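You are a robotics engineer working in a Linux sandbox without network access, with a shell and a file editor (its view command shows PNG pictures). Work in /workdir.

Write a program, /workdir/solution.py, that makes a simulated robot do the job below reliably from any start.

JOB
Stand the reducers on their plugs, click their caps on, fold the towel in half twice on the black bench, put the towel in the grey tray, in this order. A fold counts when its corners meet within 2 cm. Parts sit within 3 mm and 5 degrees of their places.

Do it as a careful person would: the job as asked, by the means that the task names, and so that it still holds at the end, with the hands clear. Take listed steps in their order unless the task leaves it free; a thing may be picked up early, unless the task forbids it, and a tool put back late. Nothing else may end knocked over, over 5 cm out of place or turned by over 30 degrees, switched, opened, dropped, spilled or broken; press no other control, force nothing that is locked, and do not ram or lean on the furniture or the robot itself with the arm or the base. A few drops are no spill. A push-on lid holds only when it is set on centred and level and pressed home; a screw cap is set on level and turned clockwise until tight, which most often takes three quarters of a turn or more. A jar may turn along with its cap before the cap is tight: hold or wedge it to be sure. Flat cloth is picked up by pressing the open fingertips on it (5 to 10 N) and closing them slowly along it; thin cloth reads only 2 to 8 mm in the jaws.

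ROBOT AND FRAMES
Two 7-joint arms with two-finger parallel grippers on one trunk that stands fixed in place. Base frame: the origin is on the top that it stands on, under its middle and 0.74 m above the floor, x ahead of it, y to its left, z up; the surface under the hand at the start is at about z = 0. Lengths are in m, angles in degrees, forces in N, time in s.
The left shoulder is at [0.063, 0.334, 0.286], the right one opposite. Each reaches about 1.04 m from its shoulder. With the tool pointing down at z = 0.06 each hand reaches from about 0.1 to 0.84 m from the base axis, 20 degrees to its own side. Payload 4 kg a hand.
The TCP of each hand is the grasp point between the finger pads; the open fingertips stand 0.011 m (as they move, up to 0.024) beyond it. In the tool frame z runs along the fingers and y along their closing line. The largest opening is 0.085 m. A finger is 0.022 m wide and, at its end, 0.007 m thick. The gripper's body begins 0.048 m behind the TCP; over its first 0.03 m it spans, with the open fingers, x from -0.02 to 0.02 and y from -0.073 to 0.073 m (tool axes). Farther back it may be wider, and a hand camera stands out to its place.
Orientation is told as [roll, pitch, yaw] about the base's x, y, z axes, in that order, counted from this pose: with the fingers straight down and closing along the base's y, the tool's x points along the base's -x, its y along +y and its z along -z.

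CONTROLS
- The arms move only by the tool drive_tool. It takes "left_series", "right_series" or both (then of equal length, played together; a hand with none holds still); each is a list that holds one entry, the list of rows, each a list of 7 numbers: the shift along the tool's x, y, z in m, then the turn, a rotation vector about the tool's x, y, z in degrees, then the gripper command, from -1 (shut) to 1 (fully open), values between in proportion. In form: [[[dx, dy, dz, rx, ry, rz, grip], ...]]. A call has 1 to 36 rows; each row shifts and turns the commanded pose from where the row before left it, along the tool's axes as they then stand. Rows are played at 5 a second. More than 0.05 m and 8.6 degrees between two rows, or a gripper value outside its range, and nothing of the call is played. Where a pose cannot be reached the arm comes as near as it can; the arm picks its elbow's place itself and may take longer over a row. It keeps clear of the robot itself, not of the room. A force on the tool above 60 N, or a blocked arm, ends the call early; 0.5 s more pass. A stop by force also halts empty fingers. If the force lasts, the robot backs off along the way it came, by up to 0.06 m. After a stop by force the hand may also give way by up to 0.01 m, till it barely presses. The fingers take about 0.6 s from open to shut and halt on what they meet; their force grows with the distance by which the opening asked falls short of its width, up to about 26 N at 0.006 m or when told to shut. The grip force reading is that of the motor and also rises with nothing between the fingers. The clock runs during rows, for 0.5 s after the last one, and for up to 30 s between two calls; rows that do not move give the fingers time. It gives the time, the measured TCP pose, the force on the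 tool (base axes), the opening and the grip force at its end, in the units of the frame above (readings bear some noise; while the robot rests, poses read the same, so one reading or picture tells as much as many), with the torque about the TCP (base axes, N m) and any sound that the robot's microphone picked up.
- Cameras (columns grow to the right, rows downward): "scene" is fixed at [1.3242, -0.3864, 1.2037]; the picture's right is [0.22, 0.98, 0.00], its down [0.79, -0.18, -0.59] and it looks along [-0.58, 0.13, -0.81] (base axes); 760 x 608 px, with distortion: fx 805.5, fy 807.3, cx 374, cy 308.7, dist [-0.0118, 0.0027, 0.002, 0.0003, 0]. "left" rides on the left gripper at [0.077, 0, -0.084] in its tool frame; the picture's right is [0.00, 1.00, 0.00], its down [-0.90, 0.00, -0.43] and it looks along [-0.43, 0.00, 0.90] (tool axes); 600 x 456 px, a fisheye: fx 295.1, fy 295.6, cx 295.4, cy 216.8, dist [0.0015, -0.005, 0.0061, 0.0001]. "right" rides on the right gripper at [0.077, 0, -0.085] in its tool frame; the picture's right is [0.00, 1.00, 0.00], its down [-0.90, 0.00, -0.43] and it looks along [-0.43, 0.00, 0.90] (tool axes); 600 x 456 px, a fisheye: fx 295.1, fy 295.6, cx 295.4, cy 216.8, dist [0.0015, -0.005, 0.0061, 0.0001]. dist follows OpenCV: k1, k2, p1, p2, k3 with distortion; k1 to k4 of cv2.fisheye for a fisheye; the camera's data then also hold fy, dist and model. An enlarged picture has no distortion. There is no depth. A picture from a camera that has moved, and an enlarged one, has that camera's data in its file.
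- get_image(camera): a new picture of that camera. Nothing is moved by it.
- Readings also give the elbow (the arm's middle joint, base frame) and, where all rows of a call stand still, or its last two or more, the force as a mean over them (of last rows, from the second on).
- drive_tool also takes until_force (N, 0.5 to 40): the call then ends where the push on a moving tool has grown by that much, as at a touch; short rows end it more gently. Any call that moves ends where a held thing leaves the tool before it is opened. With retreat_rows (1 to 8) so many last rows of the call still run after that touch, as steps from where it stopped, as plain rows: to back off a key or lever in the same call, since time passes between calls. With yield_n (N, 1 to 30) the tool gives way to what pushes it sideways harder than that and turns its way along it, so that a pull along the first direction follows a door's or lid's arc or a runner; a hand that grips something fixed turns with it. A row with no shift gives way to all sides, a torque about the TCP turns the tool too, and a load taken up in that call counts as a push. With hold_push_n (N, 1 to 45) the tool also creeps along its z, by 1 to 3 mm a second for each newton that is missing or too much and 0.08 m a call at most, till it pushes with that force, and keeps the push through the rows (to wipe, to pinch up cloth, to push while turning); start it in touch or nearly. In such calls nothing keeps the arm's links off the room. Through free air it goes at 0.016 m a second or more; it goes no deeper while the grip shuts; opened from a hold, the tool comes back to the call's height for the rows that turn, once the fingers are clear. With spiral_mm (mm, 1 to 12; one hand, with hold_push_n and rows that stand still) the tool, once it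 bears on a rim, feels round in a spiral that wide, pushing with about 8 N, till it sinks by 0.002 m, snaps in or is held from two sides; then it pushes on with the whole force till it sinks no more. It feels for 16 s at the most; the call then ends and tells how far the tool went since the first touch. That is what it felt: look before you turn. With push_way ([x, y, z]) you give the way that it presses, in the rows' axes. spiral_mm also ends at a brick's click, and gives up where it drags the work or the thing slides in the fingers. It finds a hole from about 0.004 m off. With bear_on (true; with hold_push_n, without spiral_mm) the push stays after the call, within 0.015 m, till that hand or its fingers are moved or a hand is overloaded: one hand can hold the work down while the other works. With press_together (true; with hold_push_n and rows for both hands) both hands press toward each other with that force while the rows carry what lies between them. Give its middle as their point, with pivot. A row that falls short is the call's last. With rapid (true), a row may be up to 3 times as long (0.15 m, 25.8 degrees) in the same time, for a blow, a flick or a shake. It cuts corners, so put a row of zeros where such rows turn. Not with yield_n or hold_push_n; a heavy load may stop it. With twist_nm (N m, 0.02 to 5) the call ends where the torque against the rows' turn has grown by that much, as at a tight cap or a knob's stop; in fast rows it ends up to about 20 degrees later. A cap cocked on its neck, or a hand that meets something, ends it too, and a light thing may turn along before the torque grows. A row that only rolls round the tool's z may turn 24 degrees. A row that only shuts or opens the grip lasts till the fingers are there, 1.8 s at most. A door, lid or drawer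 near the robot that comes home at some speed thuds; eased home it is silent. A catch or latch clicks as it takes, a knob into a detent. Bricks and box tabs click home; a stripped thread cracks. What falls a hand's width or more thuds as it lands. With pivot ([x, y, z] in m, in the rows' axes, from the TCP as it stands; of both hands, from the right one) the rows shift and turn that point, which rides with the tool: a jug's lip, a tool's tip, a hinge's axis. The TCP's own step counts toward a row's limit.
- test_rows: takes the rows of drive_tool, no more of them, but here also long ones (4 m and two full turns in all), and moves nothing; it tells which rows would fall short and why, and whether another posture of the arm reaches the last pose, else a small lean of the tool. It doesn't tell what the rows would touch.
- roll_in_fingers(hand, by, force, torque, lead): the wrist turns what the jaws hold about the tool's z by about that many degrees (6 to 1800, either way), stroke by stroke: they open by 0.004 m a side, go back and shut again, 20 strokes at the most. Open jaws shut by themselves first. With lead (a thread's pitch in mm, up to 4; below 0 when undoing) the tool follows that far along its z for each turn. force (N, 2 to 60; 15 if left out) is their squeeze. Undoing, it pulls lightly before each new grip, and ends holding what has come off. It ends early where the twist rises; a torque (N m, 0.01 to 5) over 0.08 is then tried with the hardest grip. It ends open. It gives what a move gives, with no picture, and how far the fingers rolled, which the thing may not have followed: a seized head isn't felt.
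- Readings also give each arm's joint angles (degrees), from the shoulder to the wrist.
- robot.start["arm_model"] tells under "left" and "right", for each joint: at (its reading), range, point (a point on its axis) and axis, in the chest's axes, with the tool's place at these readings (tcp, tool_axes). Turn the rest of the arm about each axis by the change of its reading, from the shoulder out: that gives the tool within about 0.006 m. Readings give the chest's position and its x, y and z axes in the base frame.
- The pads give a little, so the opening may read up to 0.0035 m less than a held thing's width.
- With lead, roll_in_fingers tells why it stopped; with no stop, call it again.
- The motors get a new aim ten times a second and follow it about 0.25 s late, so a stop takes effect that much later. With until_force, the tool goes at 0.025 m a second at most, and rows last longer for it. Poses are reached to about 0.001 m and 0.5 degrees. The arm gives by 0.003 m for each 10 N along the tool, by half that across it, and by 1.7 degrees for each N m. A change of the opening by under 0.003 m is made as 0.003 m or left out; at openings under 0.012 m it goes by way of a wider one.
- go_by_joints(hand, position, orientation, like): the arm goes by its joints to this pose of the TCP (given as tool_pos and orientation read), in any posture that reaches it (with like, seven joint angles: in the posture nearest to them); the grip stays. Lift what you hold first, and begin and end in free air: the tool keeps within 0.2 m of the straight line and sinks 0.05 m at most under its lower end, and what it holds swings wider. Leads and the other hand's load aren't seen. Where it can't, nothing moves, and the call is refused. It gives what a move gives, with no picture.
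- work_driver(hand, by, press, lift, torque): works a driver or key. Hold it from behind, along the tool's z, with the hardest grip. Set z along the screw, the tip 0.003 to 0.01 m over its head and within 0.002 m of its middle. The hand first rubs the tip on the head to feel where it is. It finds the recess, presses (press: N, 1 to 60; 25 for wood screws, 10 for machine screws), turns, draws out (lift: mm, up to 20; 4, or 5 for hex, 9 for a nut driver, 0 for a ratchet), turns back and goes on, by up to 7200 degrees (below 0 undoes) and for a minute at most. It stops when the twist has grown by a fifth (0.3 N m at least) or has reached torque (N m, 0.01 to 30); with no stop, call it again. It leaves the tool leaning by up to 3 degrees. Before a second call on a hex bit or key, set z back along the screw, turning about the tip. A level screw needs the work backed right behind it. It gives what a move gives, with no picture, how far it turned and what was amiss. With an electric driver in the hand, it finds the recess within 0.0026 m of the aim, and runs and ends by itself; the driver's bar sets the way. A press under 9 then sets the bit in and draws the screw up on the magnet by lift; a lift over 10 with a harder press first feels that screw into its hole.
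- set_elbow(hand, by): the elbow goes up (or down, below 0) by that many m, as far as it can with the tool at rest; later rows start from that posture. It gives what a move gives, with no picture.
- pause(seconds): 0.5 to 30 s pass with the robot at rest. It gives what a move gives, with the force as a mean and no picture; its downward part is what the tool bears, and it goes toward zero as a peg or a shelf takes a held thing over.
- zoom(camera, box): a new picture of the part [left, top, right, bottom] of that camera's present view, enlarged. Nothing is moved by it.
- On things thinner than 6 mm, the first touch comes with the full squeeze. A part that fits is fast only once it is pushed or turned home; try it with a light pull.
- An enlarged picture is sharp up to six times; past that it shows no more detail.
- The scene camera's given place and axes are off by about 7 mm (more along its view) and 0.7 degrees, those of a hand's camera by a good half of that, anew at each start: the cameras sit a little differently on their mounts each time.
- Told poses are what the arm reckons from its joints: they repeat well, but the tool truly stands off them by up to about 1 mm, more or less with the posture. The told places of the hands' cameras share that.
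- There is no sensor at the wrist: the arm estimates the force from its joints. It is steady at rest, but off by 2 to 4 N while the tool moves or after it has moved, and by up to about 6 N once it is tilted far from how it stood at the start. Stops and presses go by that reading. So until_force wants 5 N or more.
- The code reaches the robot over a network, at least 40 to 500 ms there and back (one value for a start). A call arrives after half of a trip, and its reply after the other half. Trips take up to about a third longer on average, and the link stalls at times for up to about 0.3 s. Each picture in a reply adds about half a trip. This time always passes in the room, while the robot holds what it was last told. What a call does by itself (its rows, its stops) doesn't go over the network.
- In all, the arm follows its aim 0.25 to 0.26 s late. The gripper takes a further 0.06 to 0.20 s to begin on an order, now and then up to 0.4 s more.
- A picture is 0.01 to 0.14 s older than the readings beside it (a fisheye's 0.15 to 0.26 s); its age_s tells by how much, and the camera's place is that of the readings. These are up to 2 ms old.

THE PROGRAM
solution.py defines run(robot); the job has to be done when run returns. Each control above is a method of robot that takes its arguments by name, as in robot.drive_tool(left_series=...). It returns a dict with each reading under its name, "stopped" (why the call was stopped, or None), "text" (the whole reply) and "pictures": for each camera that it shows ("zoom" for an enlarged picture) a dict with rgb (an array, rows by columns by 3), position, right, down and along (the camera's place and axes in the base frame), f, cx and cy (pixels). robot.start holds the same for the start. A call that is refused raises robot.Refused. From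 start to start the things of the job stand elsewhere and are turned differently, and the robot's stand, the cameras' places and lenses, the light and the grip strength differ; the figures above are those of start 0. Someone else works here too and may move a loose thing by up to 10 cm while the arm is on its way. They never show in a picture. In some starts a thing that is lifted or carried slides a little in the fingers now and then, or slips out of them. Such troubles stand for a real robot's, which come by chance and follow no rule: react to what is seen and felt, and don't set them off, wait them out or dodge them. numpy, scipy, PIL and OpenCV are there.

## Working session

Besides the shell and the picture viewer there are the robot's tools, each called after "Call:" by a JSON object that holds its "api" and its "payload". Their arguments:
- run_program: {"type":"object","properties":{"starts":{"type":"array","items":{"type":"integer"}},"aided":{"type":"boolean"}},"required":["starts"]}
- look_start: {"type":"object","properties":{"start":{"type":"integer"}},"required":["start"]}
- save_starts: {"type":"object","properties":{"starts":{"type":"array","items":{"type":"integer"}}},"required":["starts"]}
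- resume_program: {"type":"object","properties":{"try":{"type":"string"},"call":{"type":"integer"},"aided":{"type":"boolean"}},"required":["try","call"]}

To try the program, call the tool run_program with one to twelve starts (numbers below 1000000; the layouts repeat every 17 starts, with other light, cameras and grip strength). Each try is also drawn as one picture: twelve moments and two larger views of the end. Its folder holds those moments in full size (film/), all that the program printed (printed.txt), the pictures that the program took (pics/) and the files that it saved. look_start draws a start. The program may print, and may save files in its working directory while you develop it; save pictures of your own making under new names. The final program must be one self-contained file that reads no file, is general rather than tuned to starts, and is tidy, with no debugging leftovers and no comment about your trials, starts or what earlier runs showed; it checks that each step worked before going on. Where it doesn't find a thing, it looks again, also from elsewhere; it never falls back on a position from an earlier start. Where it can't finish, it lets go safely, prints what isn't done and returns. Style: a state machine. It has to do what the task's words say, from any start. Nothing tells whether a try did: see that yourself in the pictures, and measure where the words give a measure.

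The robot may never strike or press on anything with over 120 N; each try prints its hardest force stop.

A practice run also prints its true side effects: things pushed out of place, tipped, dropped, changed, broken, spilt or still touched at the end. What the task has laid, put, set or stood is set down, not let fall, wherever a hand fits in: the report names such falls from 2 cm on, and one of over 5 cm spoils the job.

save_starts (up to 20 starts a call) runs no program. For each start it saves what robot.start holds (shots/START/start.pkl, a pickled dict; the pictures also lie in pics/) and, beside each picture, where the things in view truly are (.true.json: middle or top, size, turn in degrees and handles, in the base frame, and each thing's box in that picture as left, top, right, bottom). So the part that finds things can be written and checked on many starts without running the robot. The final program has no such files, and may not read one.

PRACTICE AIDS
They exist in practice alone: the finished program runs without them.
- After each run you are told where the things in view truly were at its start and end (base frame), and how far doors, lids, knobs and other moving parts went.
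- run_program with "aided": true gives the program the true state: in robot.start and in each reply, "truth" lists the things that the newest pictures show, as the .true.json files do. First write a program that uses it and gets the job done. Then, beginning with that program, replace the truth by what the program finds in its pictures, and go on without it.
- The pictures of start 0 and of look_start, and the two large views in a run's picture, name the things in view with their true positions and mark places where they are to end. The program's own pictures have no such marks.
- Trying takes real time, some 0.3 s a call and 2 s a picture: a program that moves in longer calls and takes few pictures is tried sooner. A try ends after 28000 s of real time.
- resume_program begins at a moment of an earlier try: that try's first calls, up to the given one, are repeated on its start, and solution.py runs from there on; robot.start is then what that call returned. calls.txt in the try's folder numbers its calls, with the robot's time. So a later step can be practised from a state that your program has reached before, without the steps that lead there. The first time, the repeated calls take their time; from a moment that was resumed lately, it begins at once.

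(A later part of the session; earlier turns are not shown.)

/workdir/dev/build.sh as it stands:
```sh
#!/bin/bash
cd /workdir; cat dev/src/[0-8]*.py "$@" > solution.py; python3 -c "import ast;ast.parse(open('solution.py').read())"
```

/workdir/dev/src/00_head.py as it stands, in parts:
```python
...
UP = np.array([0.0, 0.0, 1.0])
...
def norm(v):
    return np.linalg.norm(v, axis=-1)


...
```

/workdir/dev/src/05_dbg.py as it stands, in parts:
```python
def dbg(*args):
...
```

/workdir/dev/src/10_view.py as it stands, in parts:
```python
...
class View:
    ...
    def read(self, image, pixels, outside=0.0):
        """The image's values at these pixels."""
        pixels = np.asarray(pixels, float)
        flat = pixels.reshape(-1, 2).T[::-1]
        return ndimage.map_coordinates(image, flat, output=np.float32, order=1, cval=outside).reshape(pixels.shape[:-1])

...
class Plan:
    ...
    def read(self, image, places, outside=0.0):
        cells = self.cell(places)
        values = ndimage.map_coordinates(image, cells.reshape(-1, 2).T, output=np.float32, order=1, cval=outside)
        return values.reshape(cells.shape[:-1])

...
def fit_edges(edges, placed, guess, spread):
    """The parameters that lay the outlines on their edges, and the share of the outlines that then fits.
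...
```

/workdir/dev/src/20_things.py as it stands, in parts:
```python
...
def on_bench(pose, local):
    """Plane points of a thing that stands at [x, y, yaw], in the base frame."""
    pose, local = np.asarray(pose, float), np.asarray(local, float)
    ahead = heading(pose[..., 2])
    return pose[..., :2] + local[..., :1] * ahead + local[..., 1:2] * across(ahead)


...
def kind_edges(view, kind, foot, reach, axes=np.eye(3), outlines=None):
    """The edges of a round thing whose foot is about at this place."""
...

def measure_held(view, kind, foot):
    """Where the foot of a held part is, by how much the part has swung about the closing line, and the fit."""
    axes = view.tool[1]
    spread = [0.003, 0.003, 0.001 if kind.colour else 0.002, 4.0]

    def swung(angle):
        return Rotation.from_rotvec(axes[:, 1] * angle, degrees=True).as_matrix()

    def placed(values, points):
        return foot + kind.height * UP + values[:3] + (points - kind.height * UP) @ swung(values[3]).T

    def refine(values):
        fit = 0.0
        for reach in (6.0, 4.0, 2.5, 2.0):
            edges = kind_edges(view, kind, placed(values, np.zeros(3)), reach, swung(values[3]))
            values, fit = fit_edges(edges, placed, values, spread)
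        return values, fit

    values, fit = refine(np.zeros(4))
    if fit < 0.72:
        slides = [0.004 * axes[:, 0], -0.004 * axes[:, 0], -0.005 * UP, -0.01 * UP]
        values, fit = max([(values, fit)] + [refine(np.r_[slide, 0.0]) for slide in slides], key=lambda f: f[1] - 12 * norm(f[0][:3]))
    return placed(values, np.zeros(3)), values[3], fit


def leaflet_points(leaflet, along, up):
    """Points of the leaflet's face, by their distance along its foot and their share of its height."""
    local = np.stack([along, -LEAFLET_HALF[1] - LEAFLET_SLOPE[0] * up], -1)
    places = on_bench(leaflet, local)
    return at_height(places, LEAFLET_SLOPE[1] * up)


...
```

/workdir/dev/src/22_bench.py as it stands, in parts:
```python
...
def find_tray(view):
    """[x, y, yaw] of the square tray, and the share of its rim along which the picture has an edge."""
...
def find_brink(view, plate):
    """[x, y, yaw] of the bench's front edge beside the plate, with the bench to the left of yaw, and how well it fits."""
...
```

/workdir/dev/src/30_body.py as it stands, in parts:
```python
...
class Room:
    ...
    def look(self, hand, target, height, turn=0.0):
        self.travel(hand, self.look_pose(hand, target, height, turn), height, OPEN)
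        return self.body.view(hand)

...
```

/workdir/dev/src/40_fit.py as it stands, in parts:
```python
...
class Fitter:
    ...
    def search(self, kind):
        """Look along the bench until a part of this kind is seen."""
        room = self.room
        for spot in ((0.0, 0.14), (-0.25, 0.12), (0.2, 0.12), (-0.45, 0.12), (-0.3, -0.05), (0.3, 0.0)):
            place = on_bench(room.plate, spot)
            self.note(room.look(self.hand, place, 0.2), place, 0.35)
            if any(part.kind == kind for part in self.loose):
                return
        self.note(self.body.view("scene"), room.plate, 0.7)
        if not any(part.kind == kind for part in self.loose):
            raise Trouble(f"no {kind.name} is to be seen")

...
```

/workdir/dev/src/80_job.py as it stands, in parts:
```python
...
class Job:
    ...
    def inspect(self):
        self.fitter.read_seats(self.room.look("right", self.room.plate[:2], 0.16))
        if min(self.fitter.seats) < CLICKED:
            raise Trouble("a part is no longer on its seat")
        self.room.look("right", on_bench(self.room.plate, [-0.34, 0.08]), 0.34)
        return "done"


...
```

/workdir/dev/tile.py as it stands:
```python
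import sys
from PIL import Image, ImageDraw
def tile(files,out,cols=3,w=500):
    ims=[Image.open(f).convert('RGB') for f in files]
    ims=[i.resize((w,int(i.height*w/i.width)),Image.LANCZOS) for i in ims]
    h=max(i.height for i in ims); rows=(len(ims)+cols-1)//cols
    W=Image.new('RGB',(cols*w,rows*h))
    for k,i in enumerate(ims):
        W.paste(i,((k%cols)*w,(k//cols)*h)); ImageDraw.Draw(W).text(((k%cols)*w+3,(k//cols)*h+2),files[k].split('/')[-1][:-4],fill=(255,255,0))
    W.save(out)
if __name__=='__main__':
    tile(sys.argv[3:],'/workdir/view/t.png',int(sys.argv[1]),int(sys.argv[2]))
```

```bash
cd /workdir; for r in $(ls -d runs/* | tail -3); do echo "#### $r"; cat $r/printed.txt; grep -vE "^== (choose|fit|click)" $r/dbg.txt | cut -c1-170 | head -32; grep -A3 TROUBLE $r/dbg.txt | cut -c1-220 | head -30; tail -1 $r/dbg.txt; done
```

```text
#### runs/042_start13
== survey 0 (0)
calibration 4 1.0 [2.8 1.9 -7.3 3.8 3.1 -0.637]
leaflet [0.348 -0.588 122.7] [0.356 -0.592 124.0] 4.1
brink [0.586 -0.021 495.4] 0.390
scene [1.0 -2.1 3.9 -2.4 -2.5 -4.9]
left None
tray [0.197 0.146 44.2] 0.394 [[0.191 0.140 42.8] 0.663]
12 [[large reducer [0.842 -0.523]] [yellow cap [0.631 -0.203]] [small reducer [0.767 -0.459]] [red cap [0.394 -0.359]] [small reducer [0.494 -0.167]] [red cap [0.428 -0.0
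== fetch 32 (32)
look large reducer [0.657 -0.306] [0.219 -0.517] 0.972 [0.657 -0.305 0.052 175.3 0.000 0.000] 0.271
look large reducer [0.657 -0.306] [-0.150 -0.219] 0.981 [0.657 -0.306 0.052 175.3 0.000 0.000] 0.271
held [0.223 0.103 0.528] -0.674 0.892 39.3
down 0.330 [-1.4 0.500 6.7]
  seated? large reducer 0 [0.420 0.027] 0.962
== fetch 66 (60)
look large reducer [0.721 -0.386] [-0.131 -0.269] 0.972 [0.721 -0.385 0.052 168.1 0.000 0.000] 0.464
look large reducer [0.720 -0.386] [-0.241 -0.370] 0.981 [0.721 -0.386 0.052 168.1 0.000 0.000] 0.464
held [0.398 0.470 0.584] 0.038 0.853 39.6
down 0.383 [1.0 0.400 2.9]
  seated? large reducer 1 [-0.091 0.536] 0.991
== fetch 93 (85)
look large reducer [0.842 -0.524] [0.241 -1.0] 0.981 [0.839 -0.522 0.052 166.4 18.0 0.000] 7.6
look large reducer [0.842 -0.524] [-0.045 0.066] 0.981 [0.839 -0.523 0.052 166.4 18.0 0.000] 7.6
held [-0.014 0.871 0.061] 0.248 0.685 39.3
down -0.314 [0.100 0.200 5.9]
  seated? large reducer 2 [0.552 -0.653] 0.931
== fetch 119 (109)
look small reducer [0.495 -0.167] [0.449 0.411] 0.990 [0.494 -0.167 0.048 231.2 0.000 0.000] 0.731
look small reducer [0.495 -0.167] [0.069 0.172] 0.990 [0.495 -0.167 0.048 231.2 0.000 0.000] 0.731
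held [-0.961 0.105 -0.519] 0.115 0.956 29.3
down -0.621 [-2.9 0.300 8.9]
  seated? small reducer 3 [0.682 0.451] 0.971
  seated? yellow cap 5 [0.107 0.527] 1.0
#### runs/042_start16
== survey 0 (0)
calibration 4 1.0 [0.153 1.4 2.6 -0.301 -8.3 -1.1]
leaflet [0.416 -0.632 139.3] [0.420 -0.620 139.3] 4.2
brink [0.661 -0.026 495.1] 0.390
scene [2.8 -0.468 6.8 0.673 8.2 1.0]
left [3.2 -2.7 3.2 0.842 3.6 -1.5]
tray [0.246 0.120 60.8] 0.524 [[0.227 0.131 60.8] 0.325]
12 [[large reducer [0.915 -0.415]] [large reducer [0.713 -0.352]] [red cap [0.581 -0.266]] [red cap [0.486 -0.306]] [red cap [0.678 -0.197]] [yellow cap [0.480 -0.012]] [
== fetch 33 (31)
look large reducer [0.713 -0.352] [-0.331 -0.685] 0.848 [0.713 -0.352 0.052 185.9 0.000 0.000] 0.828
look large reducer [0.713 -0.352] [-0.024 0.108] 0.876 [0.713 -0.352 0.052 185.9 0.000 0.000] 0.828
held [0.578 -0.775 0.308] -0.205 0.800 39.3
down 0.111 [-2.0 0.400 6.3]
  seated? large reducer 0 [-0.547 -0.361] 0.991
== fetch 61 (55)
look large reducer [0.756 -0.267] [0.549 0.385] 0.876 [0.755 -0.268 0.052 185.4 0.000 0.000] 1.9
look large reducer [0.756 -0.267] [0.326 0.285] 0.867 [0.756 -0.267 0.052 185.4 0.000 0.000] 1.9
held [-0.492 -0.213 -0.067] -0.309 0.855 39.6
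down -0.271 [-1.6 0.400 3.8]
  seated? large reducer 1 [0.814 -0.000] 0.972
== fetch 87 (80)
look large reducer [0.916 -0.416] [0.761 -0.517] 0.951 [0.911 -0.415 0.051 174.5 30.0 0.000] 11.8
look large reducer [0.916 -0.416] [0.160 0.069] 0.980 [0.912 -0.416 0.051 174.5 30.0 0.000] 11.8
held [-0.082 -0.943 0.731] 0.080 0.725 39.6
down 0.724 [-1.2 -0.400 4.4]
  seated? large reducer 2 [0.351 -0.062] 0.921
== fetch 115 (105)
look small reducer [0.722 -0.135] [0.116 1.1] 0.886 [0.721 -0.136 0.048 211.5 0.000 0.000] 1.5
look small reducer [0.722 -0.135] [0.145 -0.004] 0.962 [0.722 -0.135 0.048 211.5 0.000 0.000] 1.5
held [0.242 -0.239 0.092] 0.767 0.986 29.6
down -0.106 [-1.2 -0.300 6.8]
  seated? small reducer 3 [0.475 -0.103] 0.971
  seated? yellow cap 5 [0.011 -0.104] 1.0
#### runs/042_start3
== survey 0 (0)
calibration 4 1.0 [6.1 2.2 7.6 0.953 1.7 6.0]
leaflet [0.008 -0.652 74.0] [-0.008 -0.628 73.3] 4.2
brink [0.369 -0.369 445.9] 0.324
scene [-10.0 -2.4 -8.9 6.3 0.335 21.6]
left [1.4 4.3 -5.9 -1.3 -14.7 9.3]
tray [0.276 0.054 81.0] 0.667 [[0.277 0.053 81.0] 0.605]
12 [[large reducer [0.390 -0.901]] [red cap [0.185 -0.447]] [small reducer [0.458 -0.465]] [small reducer [0.382 -0.495]] [red cap [0.472 -0.548]] [large reducer [0.378 -
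== fetch 26 (27)
look large reducer [0.373 -0.594] [-5.4 7.9] 0.028 [0.378 -0.602 0.052 147.7 0.000 0.000] 0.439
TROUBLE fetch the large reducer is no longer where it was None         
== fetch 36 (35)
look large reducer [0.381 -0.702] [1.2 -0.659] 0.933 [0.380 -0.702 0.052 161.3 0.000 0.000] 0.527
look large reducer [0.381 -0.703] [-0.039 -0.148] 0.981 [0.381 -0.702 0.052 161.3 0.000 0.000] 0.527
held [-0.118 -0.233 0.080] -0.133 0.956 39.6
down 0.279 [-3.3 1.0 3.6]
  seated? large reducer 0 [0.153 -0.890] 0.972
== fetch 55 (54)
look large reducer [0.394 -0.899] [4.4 1.9] 0.962 [0.390 -0.901 0.052 113.0 0.000 0.000] 0.359
look large reducer [0.394 -0.899] [0.044 -0.013] 0.962 [0.394 -0.899 0.052 113.0 0.000 0.000] 0.359
held [-1.1 -0.156 -0.145] -0.681 0.884 39.6
down -0.041 [-1.3 1.2 1.9]
  seated? large reducer 1 [-0.185 -0.426] 0.962
== fetch 78 (76)
look large reducer [0.460 -0.611] [-0.252 1.2] 0.972 [0.460 -0.613 0.052 100.4 0.000 0.000] 0.619
look large reducer [0.460 -0.612] [-0.229 -0.248] 0.991 [0.460 -0.611 0.052 100.4 0.000 0.000] 0.619
held [-0.396 0.336 -0.211] -0.806 0.925 39.6
down -0.313 [-2.2 2.4 8.2]
  seated? large reducer 2 [-0.562 -1.1] 0.933
== fetch 102 (99)
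look small reducer [0.457 -0.689] [0.384 -0.080] 0.933 [0.456 -0.689 0.048 153.4 0.000 0.000] 0.489
look small reducer [0.457 -0.690] [0.290 -0.354] 0.942 [0.457 -0.689 0.048 153.4 0.000 0.000] 0.489
TROUBLE fetch the large reducer is no longer where it was None         
== choose 36 (35)
== fetch 36 (35)
look large reducer [0.381 -0.702] [1.2 -0.659] 0.933 [0.380 -0.702 0.052 161.3 0.000 0.000] 0.527
  seated? yellow cap 5 [-1.3 0.408] 1.0
```

```bash
cd /workdir; for r in $(ls -d runs/* | tail -3); do echo "#### $r"; grep -E "press|spiral|held.*(-[0-9]+\.[0-9] |XX)|inspect" $r/dbg.txt | cut -c1-150; tail -2 $r/calls.txt; done; python3 dev/tile.py 3 600 $(for r in $(ls -d runs/* | tail -3); do ls $r/pics/*right.png | sed -n '6p'; done; for r in $(ls -d runs/* | tail -3); do ls $r/pics/*right.png | tail -1; done)
```

```text
#### runs/042_start13
held [0.511 0.750 0.736] -1.0 0.783 29.6
press 32.0 1.4 [0.729 -0.075 -0.000] [-7.1 2.0 32.0]   snap
press 32.0 1.6 [0.564 0.126 0.100] [-9.2 1.9 31.5]   snap
held [-1.1 1.4 -1.1] -0.381 0.867 45.6
press 32.0 1.7 [-0.301 0.027 0.300] [-10.6 5.4 31.0]   snap
press 32.0 2.4 [1.1 -0.013 -0.000] [-9.3 -1.3 32.2]   snap
held [-1.2 0.688 -2.2] 0.618 0.733 35.2
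press 32.0 1.5 [0.179 0.088 -0.000] [-14.4 2.5 33.4]   snap
held [-2.4 -0.203 -2.8] -3.7 0.767 36.0
spiral 1.3 stopped in row 4 (right hand): it sank and bears again, or is held from two sides; the commanded pose is now the measured one
press 32.0 8.7 [2.7 -0.211 7.1] [-7.6 2.2 31.8]   
press 42.0 1.6 [0.314 0.389 0.200] [-13.2 3.2 42.0]      snap
== inspect 413 (393)
282 420.1 s drive_tool
283 420.3 s get_image
#### runs/042_start16
held [0.223 -1.0 0.218] 0.809 0.781 29.6
held [-1.1 -0.852 -1.2] -0.956 0.767 45.2
spiral 0.754 stopped in row 4 (right hand): it sank and bears again, or is held from two sides; the commanded pose is now the measured one
press 32.0 1.6 [-0.110 -0.343 0.100] [-12.2 2.1 32.3]   snap
press 32.0 1.8 [-0.356 -0.223 0.300] [-12.0 2.5 31.5]   snap
held [-1.1 -1.2 -1.7] -2.1 0.767 45.2
press 32.0 1.8 [0.699 -0.702 0.100] [-13.3 3.8 31.7]   snap
held [-1.7 -1.5 -1.5] 0.087 0.667 36.0
spiral 1.2 stopped in row 4 (right hand): it sank and bears again, or is held from two sides; the commanded pose is now the measured one
press 32.0 1.9 [0.986 -0.063 -0.000] [-11.7 0.300 32.0]   snap
held [-1.4 -0.859 -2.4] -0.461 0.567 35.6
press 32.0 1.6 [0.641 -0.442 0.300] [-13.3 2.4 32.8]   snap
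held [0.626 -1.3 -0.164] 4.4 0.633 36.0
spiral 1.8 stopped in row 4 (right hand): it sank and bears again, or is held from two sides; the commanded pose is now the measured one
press 32.0 1.6 [1.5 -0.122 0.200] [-12.7 2.6 30.7]   snap
== inspect 413 (392)
256 419.4 s drive_tool
257 419.7 s get_image
#### runs/042_start3
held [-1.1 -0.156 -0.145] -0.681 0.884 39.6
press 32.0 1.4 [0.242 0.687 -0.400] [-5.8 6.9 31.5]   snap
press 32.0 1.2 [0.674 -1.1 -0.500] [-4.8 7.5 31.6]   snap
held [-2.2 1.5 -2.1] -0.763 0.733 45.1
spiral -0.263 stopped in row 4 (right hand): it sank and bears again, or is held from two sides; the commanded pose is now the measured one
press 32.0 1.4 [0.006 -0.122 -0.200] [-5.1 10.3 32.4]   snap
held [-2.6 -0.285 -1.3] -1.7 0.700 35.9
spiral -0.033 stopped in row 4 (right hand): it sank and bears again, or is held from two sides; the commanded pose is now the measured one
press 32.0 1.3 [0.146 0.385 -0.200] [-5.7 6.9 32.6]   snap
held [-1.4 -0.114 -1.8] -0.440 0.733 35.5
spiral -0.391 stopped in row 4 (right hand): it sank and bears again, or is held from two sides; the commanded pose is now the measured one
press 32.0 1.1 [-0.522 0.181 -0.700] [-5.6 7.8 32.6]   snap
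held [-1.6 1.1 -2.2] -2.8 0.700 35.5
spiral -0.139 stopped in row 4 (right hand): it sank and bears again, or is held from two sides; the commanded pose is now the measured one
press 32.0 1.3 [0.210 -0.324 -0.400] [-6.5 9.7 31.5]   snap
== inspect 366 (362)
281 371.3 s drive_tool
282 371.3 s get_image
```

View /workdir/view/t.png

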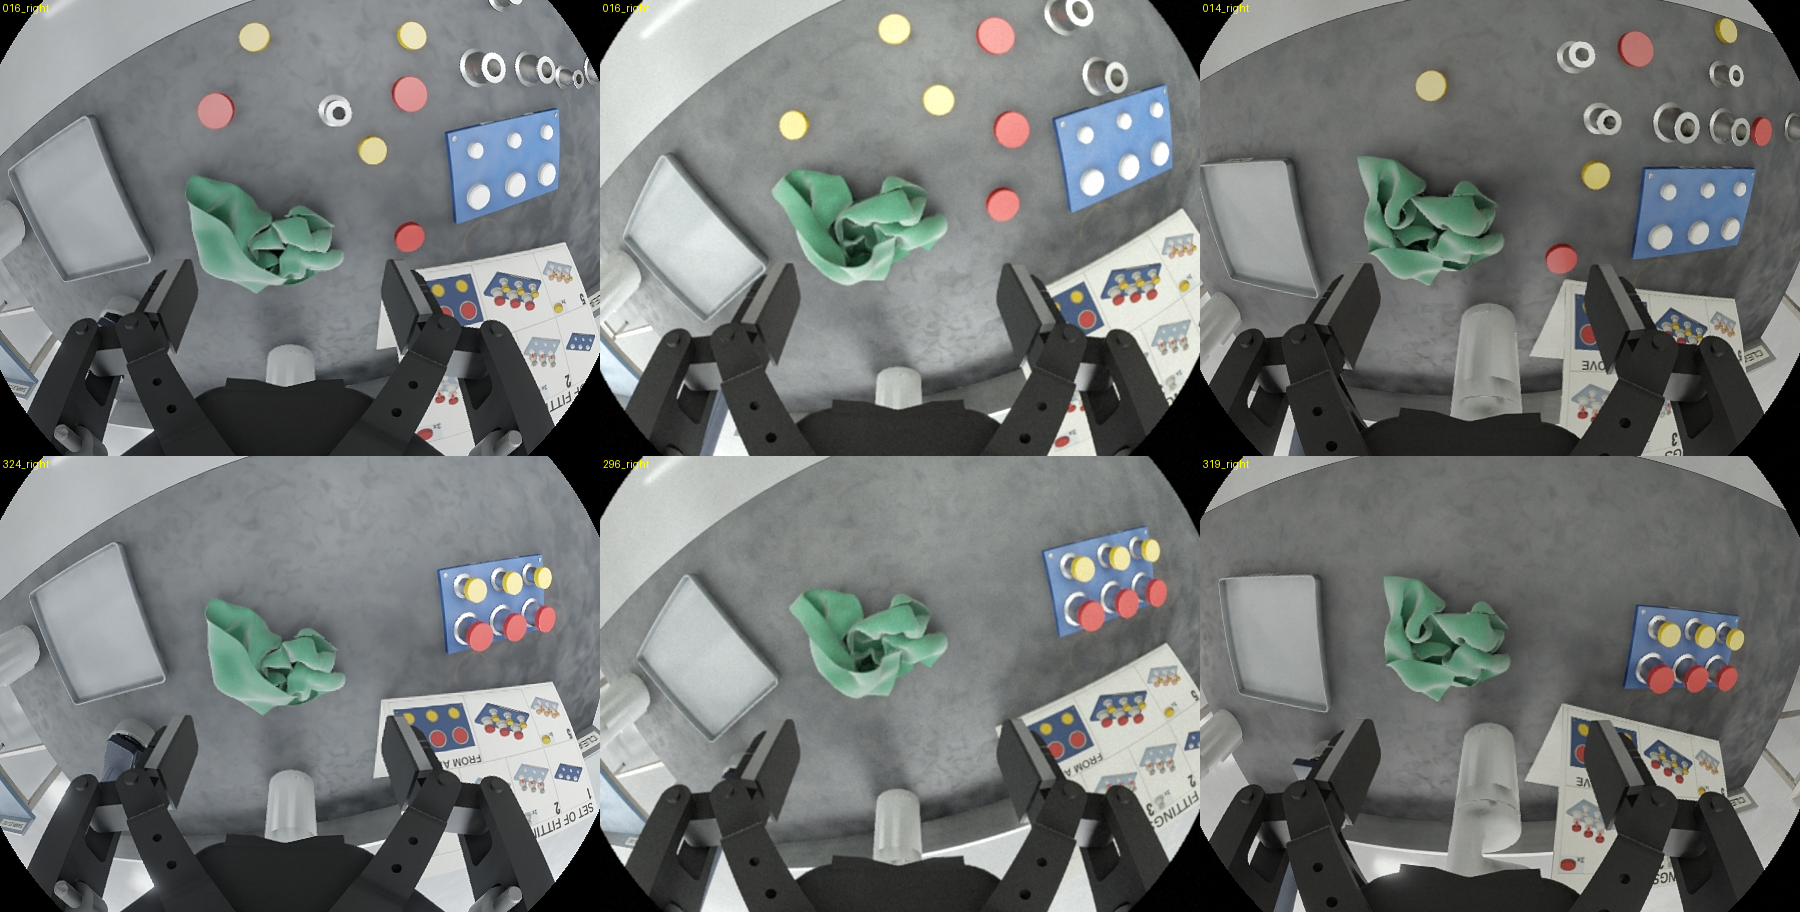

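```bash
cd /workdir; python3 - <<'E'
p='dev/src/20_things.py'; s=open(p).read()
a=s.index('def measure_held'); b=s.index('def leaflet_points')
s=s[:a]+'''def measure_held(view, kind, foot):
    """Where the foot of a held part is, by how much the part has swung about the closing line, and the fit."""
    axes = view.tool[1]

    def swung(angle):
        return Rotation.from_rotvec(axes[:, 1] * angle, degrees=True).as_matrix()

    def placed(values, points):
        return foot + kind.height * UP + values[:3] + (points - kind.height * UP) @ swung(values[3]).T

    def refine(guess, spread):
        values, fit = guess, 0.0
        for reach in (6.0, 4.0, 2.5, 2.0):
            edges = kind_edges(view, kind, placed(values, np.zeros(3)), reach, swung(values[3]))
            values, fit = fit_edges(edges, placed, guess, spread)
        return values, fit

    values, fit = refine(np.zeros(4), [0.003, 0.003, 0.0001, 0.1] if kind.colour else [0.003, 0.003, 0.001, 3.0])
    if fit < 0.6:
        slides = [0.004 * axes[:, 0], -0.004 * axes[:, 0], -0.004 * UP, -0.009 * UP]
        others = [refine(np.r_[slide, 0.0], [0.003, 0.003, 0.001, 3.0]) for slide in slides]
        values, fit = max([(values, fit)] + others, key=lambda found: found[1] - 20 * norm(found[0][:3]))
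    return placed(values, np.zeros(3)), values[3], fit


'''+s[b:]
open(p,'w').write(s)
p='dev/src/80_job.py'; s=open(p).read()
s=s.replace('''        self.room.look("right", on_bench(self.room.plate, [-0.34, 0.08]), 0.34)
''','''        room = self.room
        view = room.look("right", on_bench(room.plate, [-0.32, 0.22]), 0.26)
        dbg('brink', find_brink(view, room.plate))
        view = room.look("right", room.tray[:2], 0.24)
        dbg('tray', find_tray(view))
        self.room.look("right", on_bench(self.room.plate, [-0.34, 0.08]), 0.34)
        dbg('STATE', repr(dict(plate=room.plate.tolist(), leaflet=room.leaflet.tolist(), tray=find_tray(view)[0].tolist(), mounts={k: v.round(5).tolist() for k, v in self.body.mounts.items()})))
''')
s=s.replace('''        view = room.look("right", on_bench(room.plate, [-0.32, 0.22]), 0.26)
        dbg('brink', find_brink(view, room.plate))
''','''        view = room.look("right", on_bench(room.plate, [-0.32, 0.22]), 0.26)
        room.brink, match = find_brink(view, room.plate)
        dbg('brink', room.brink, match)
''').replace("dict(plate=","dict(brink=room.brink.tolist(), plate=")
open(p,'w').write(s)
E
./dev/build.sh
```

```text
(no output)
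```

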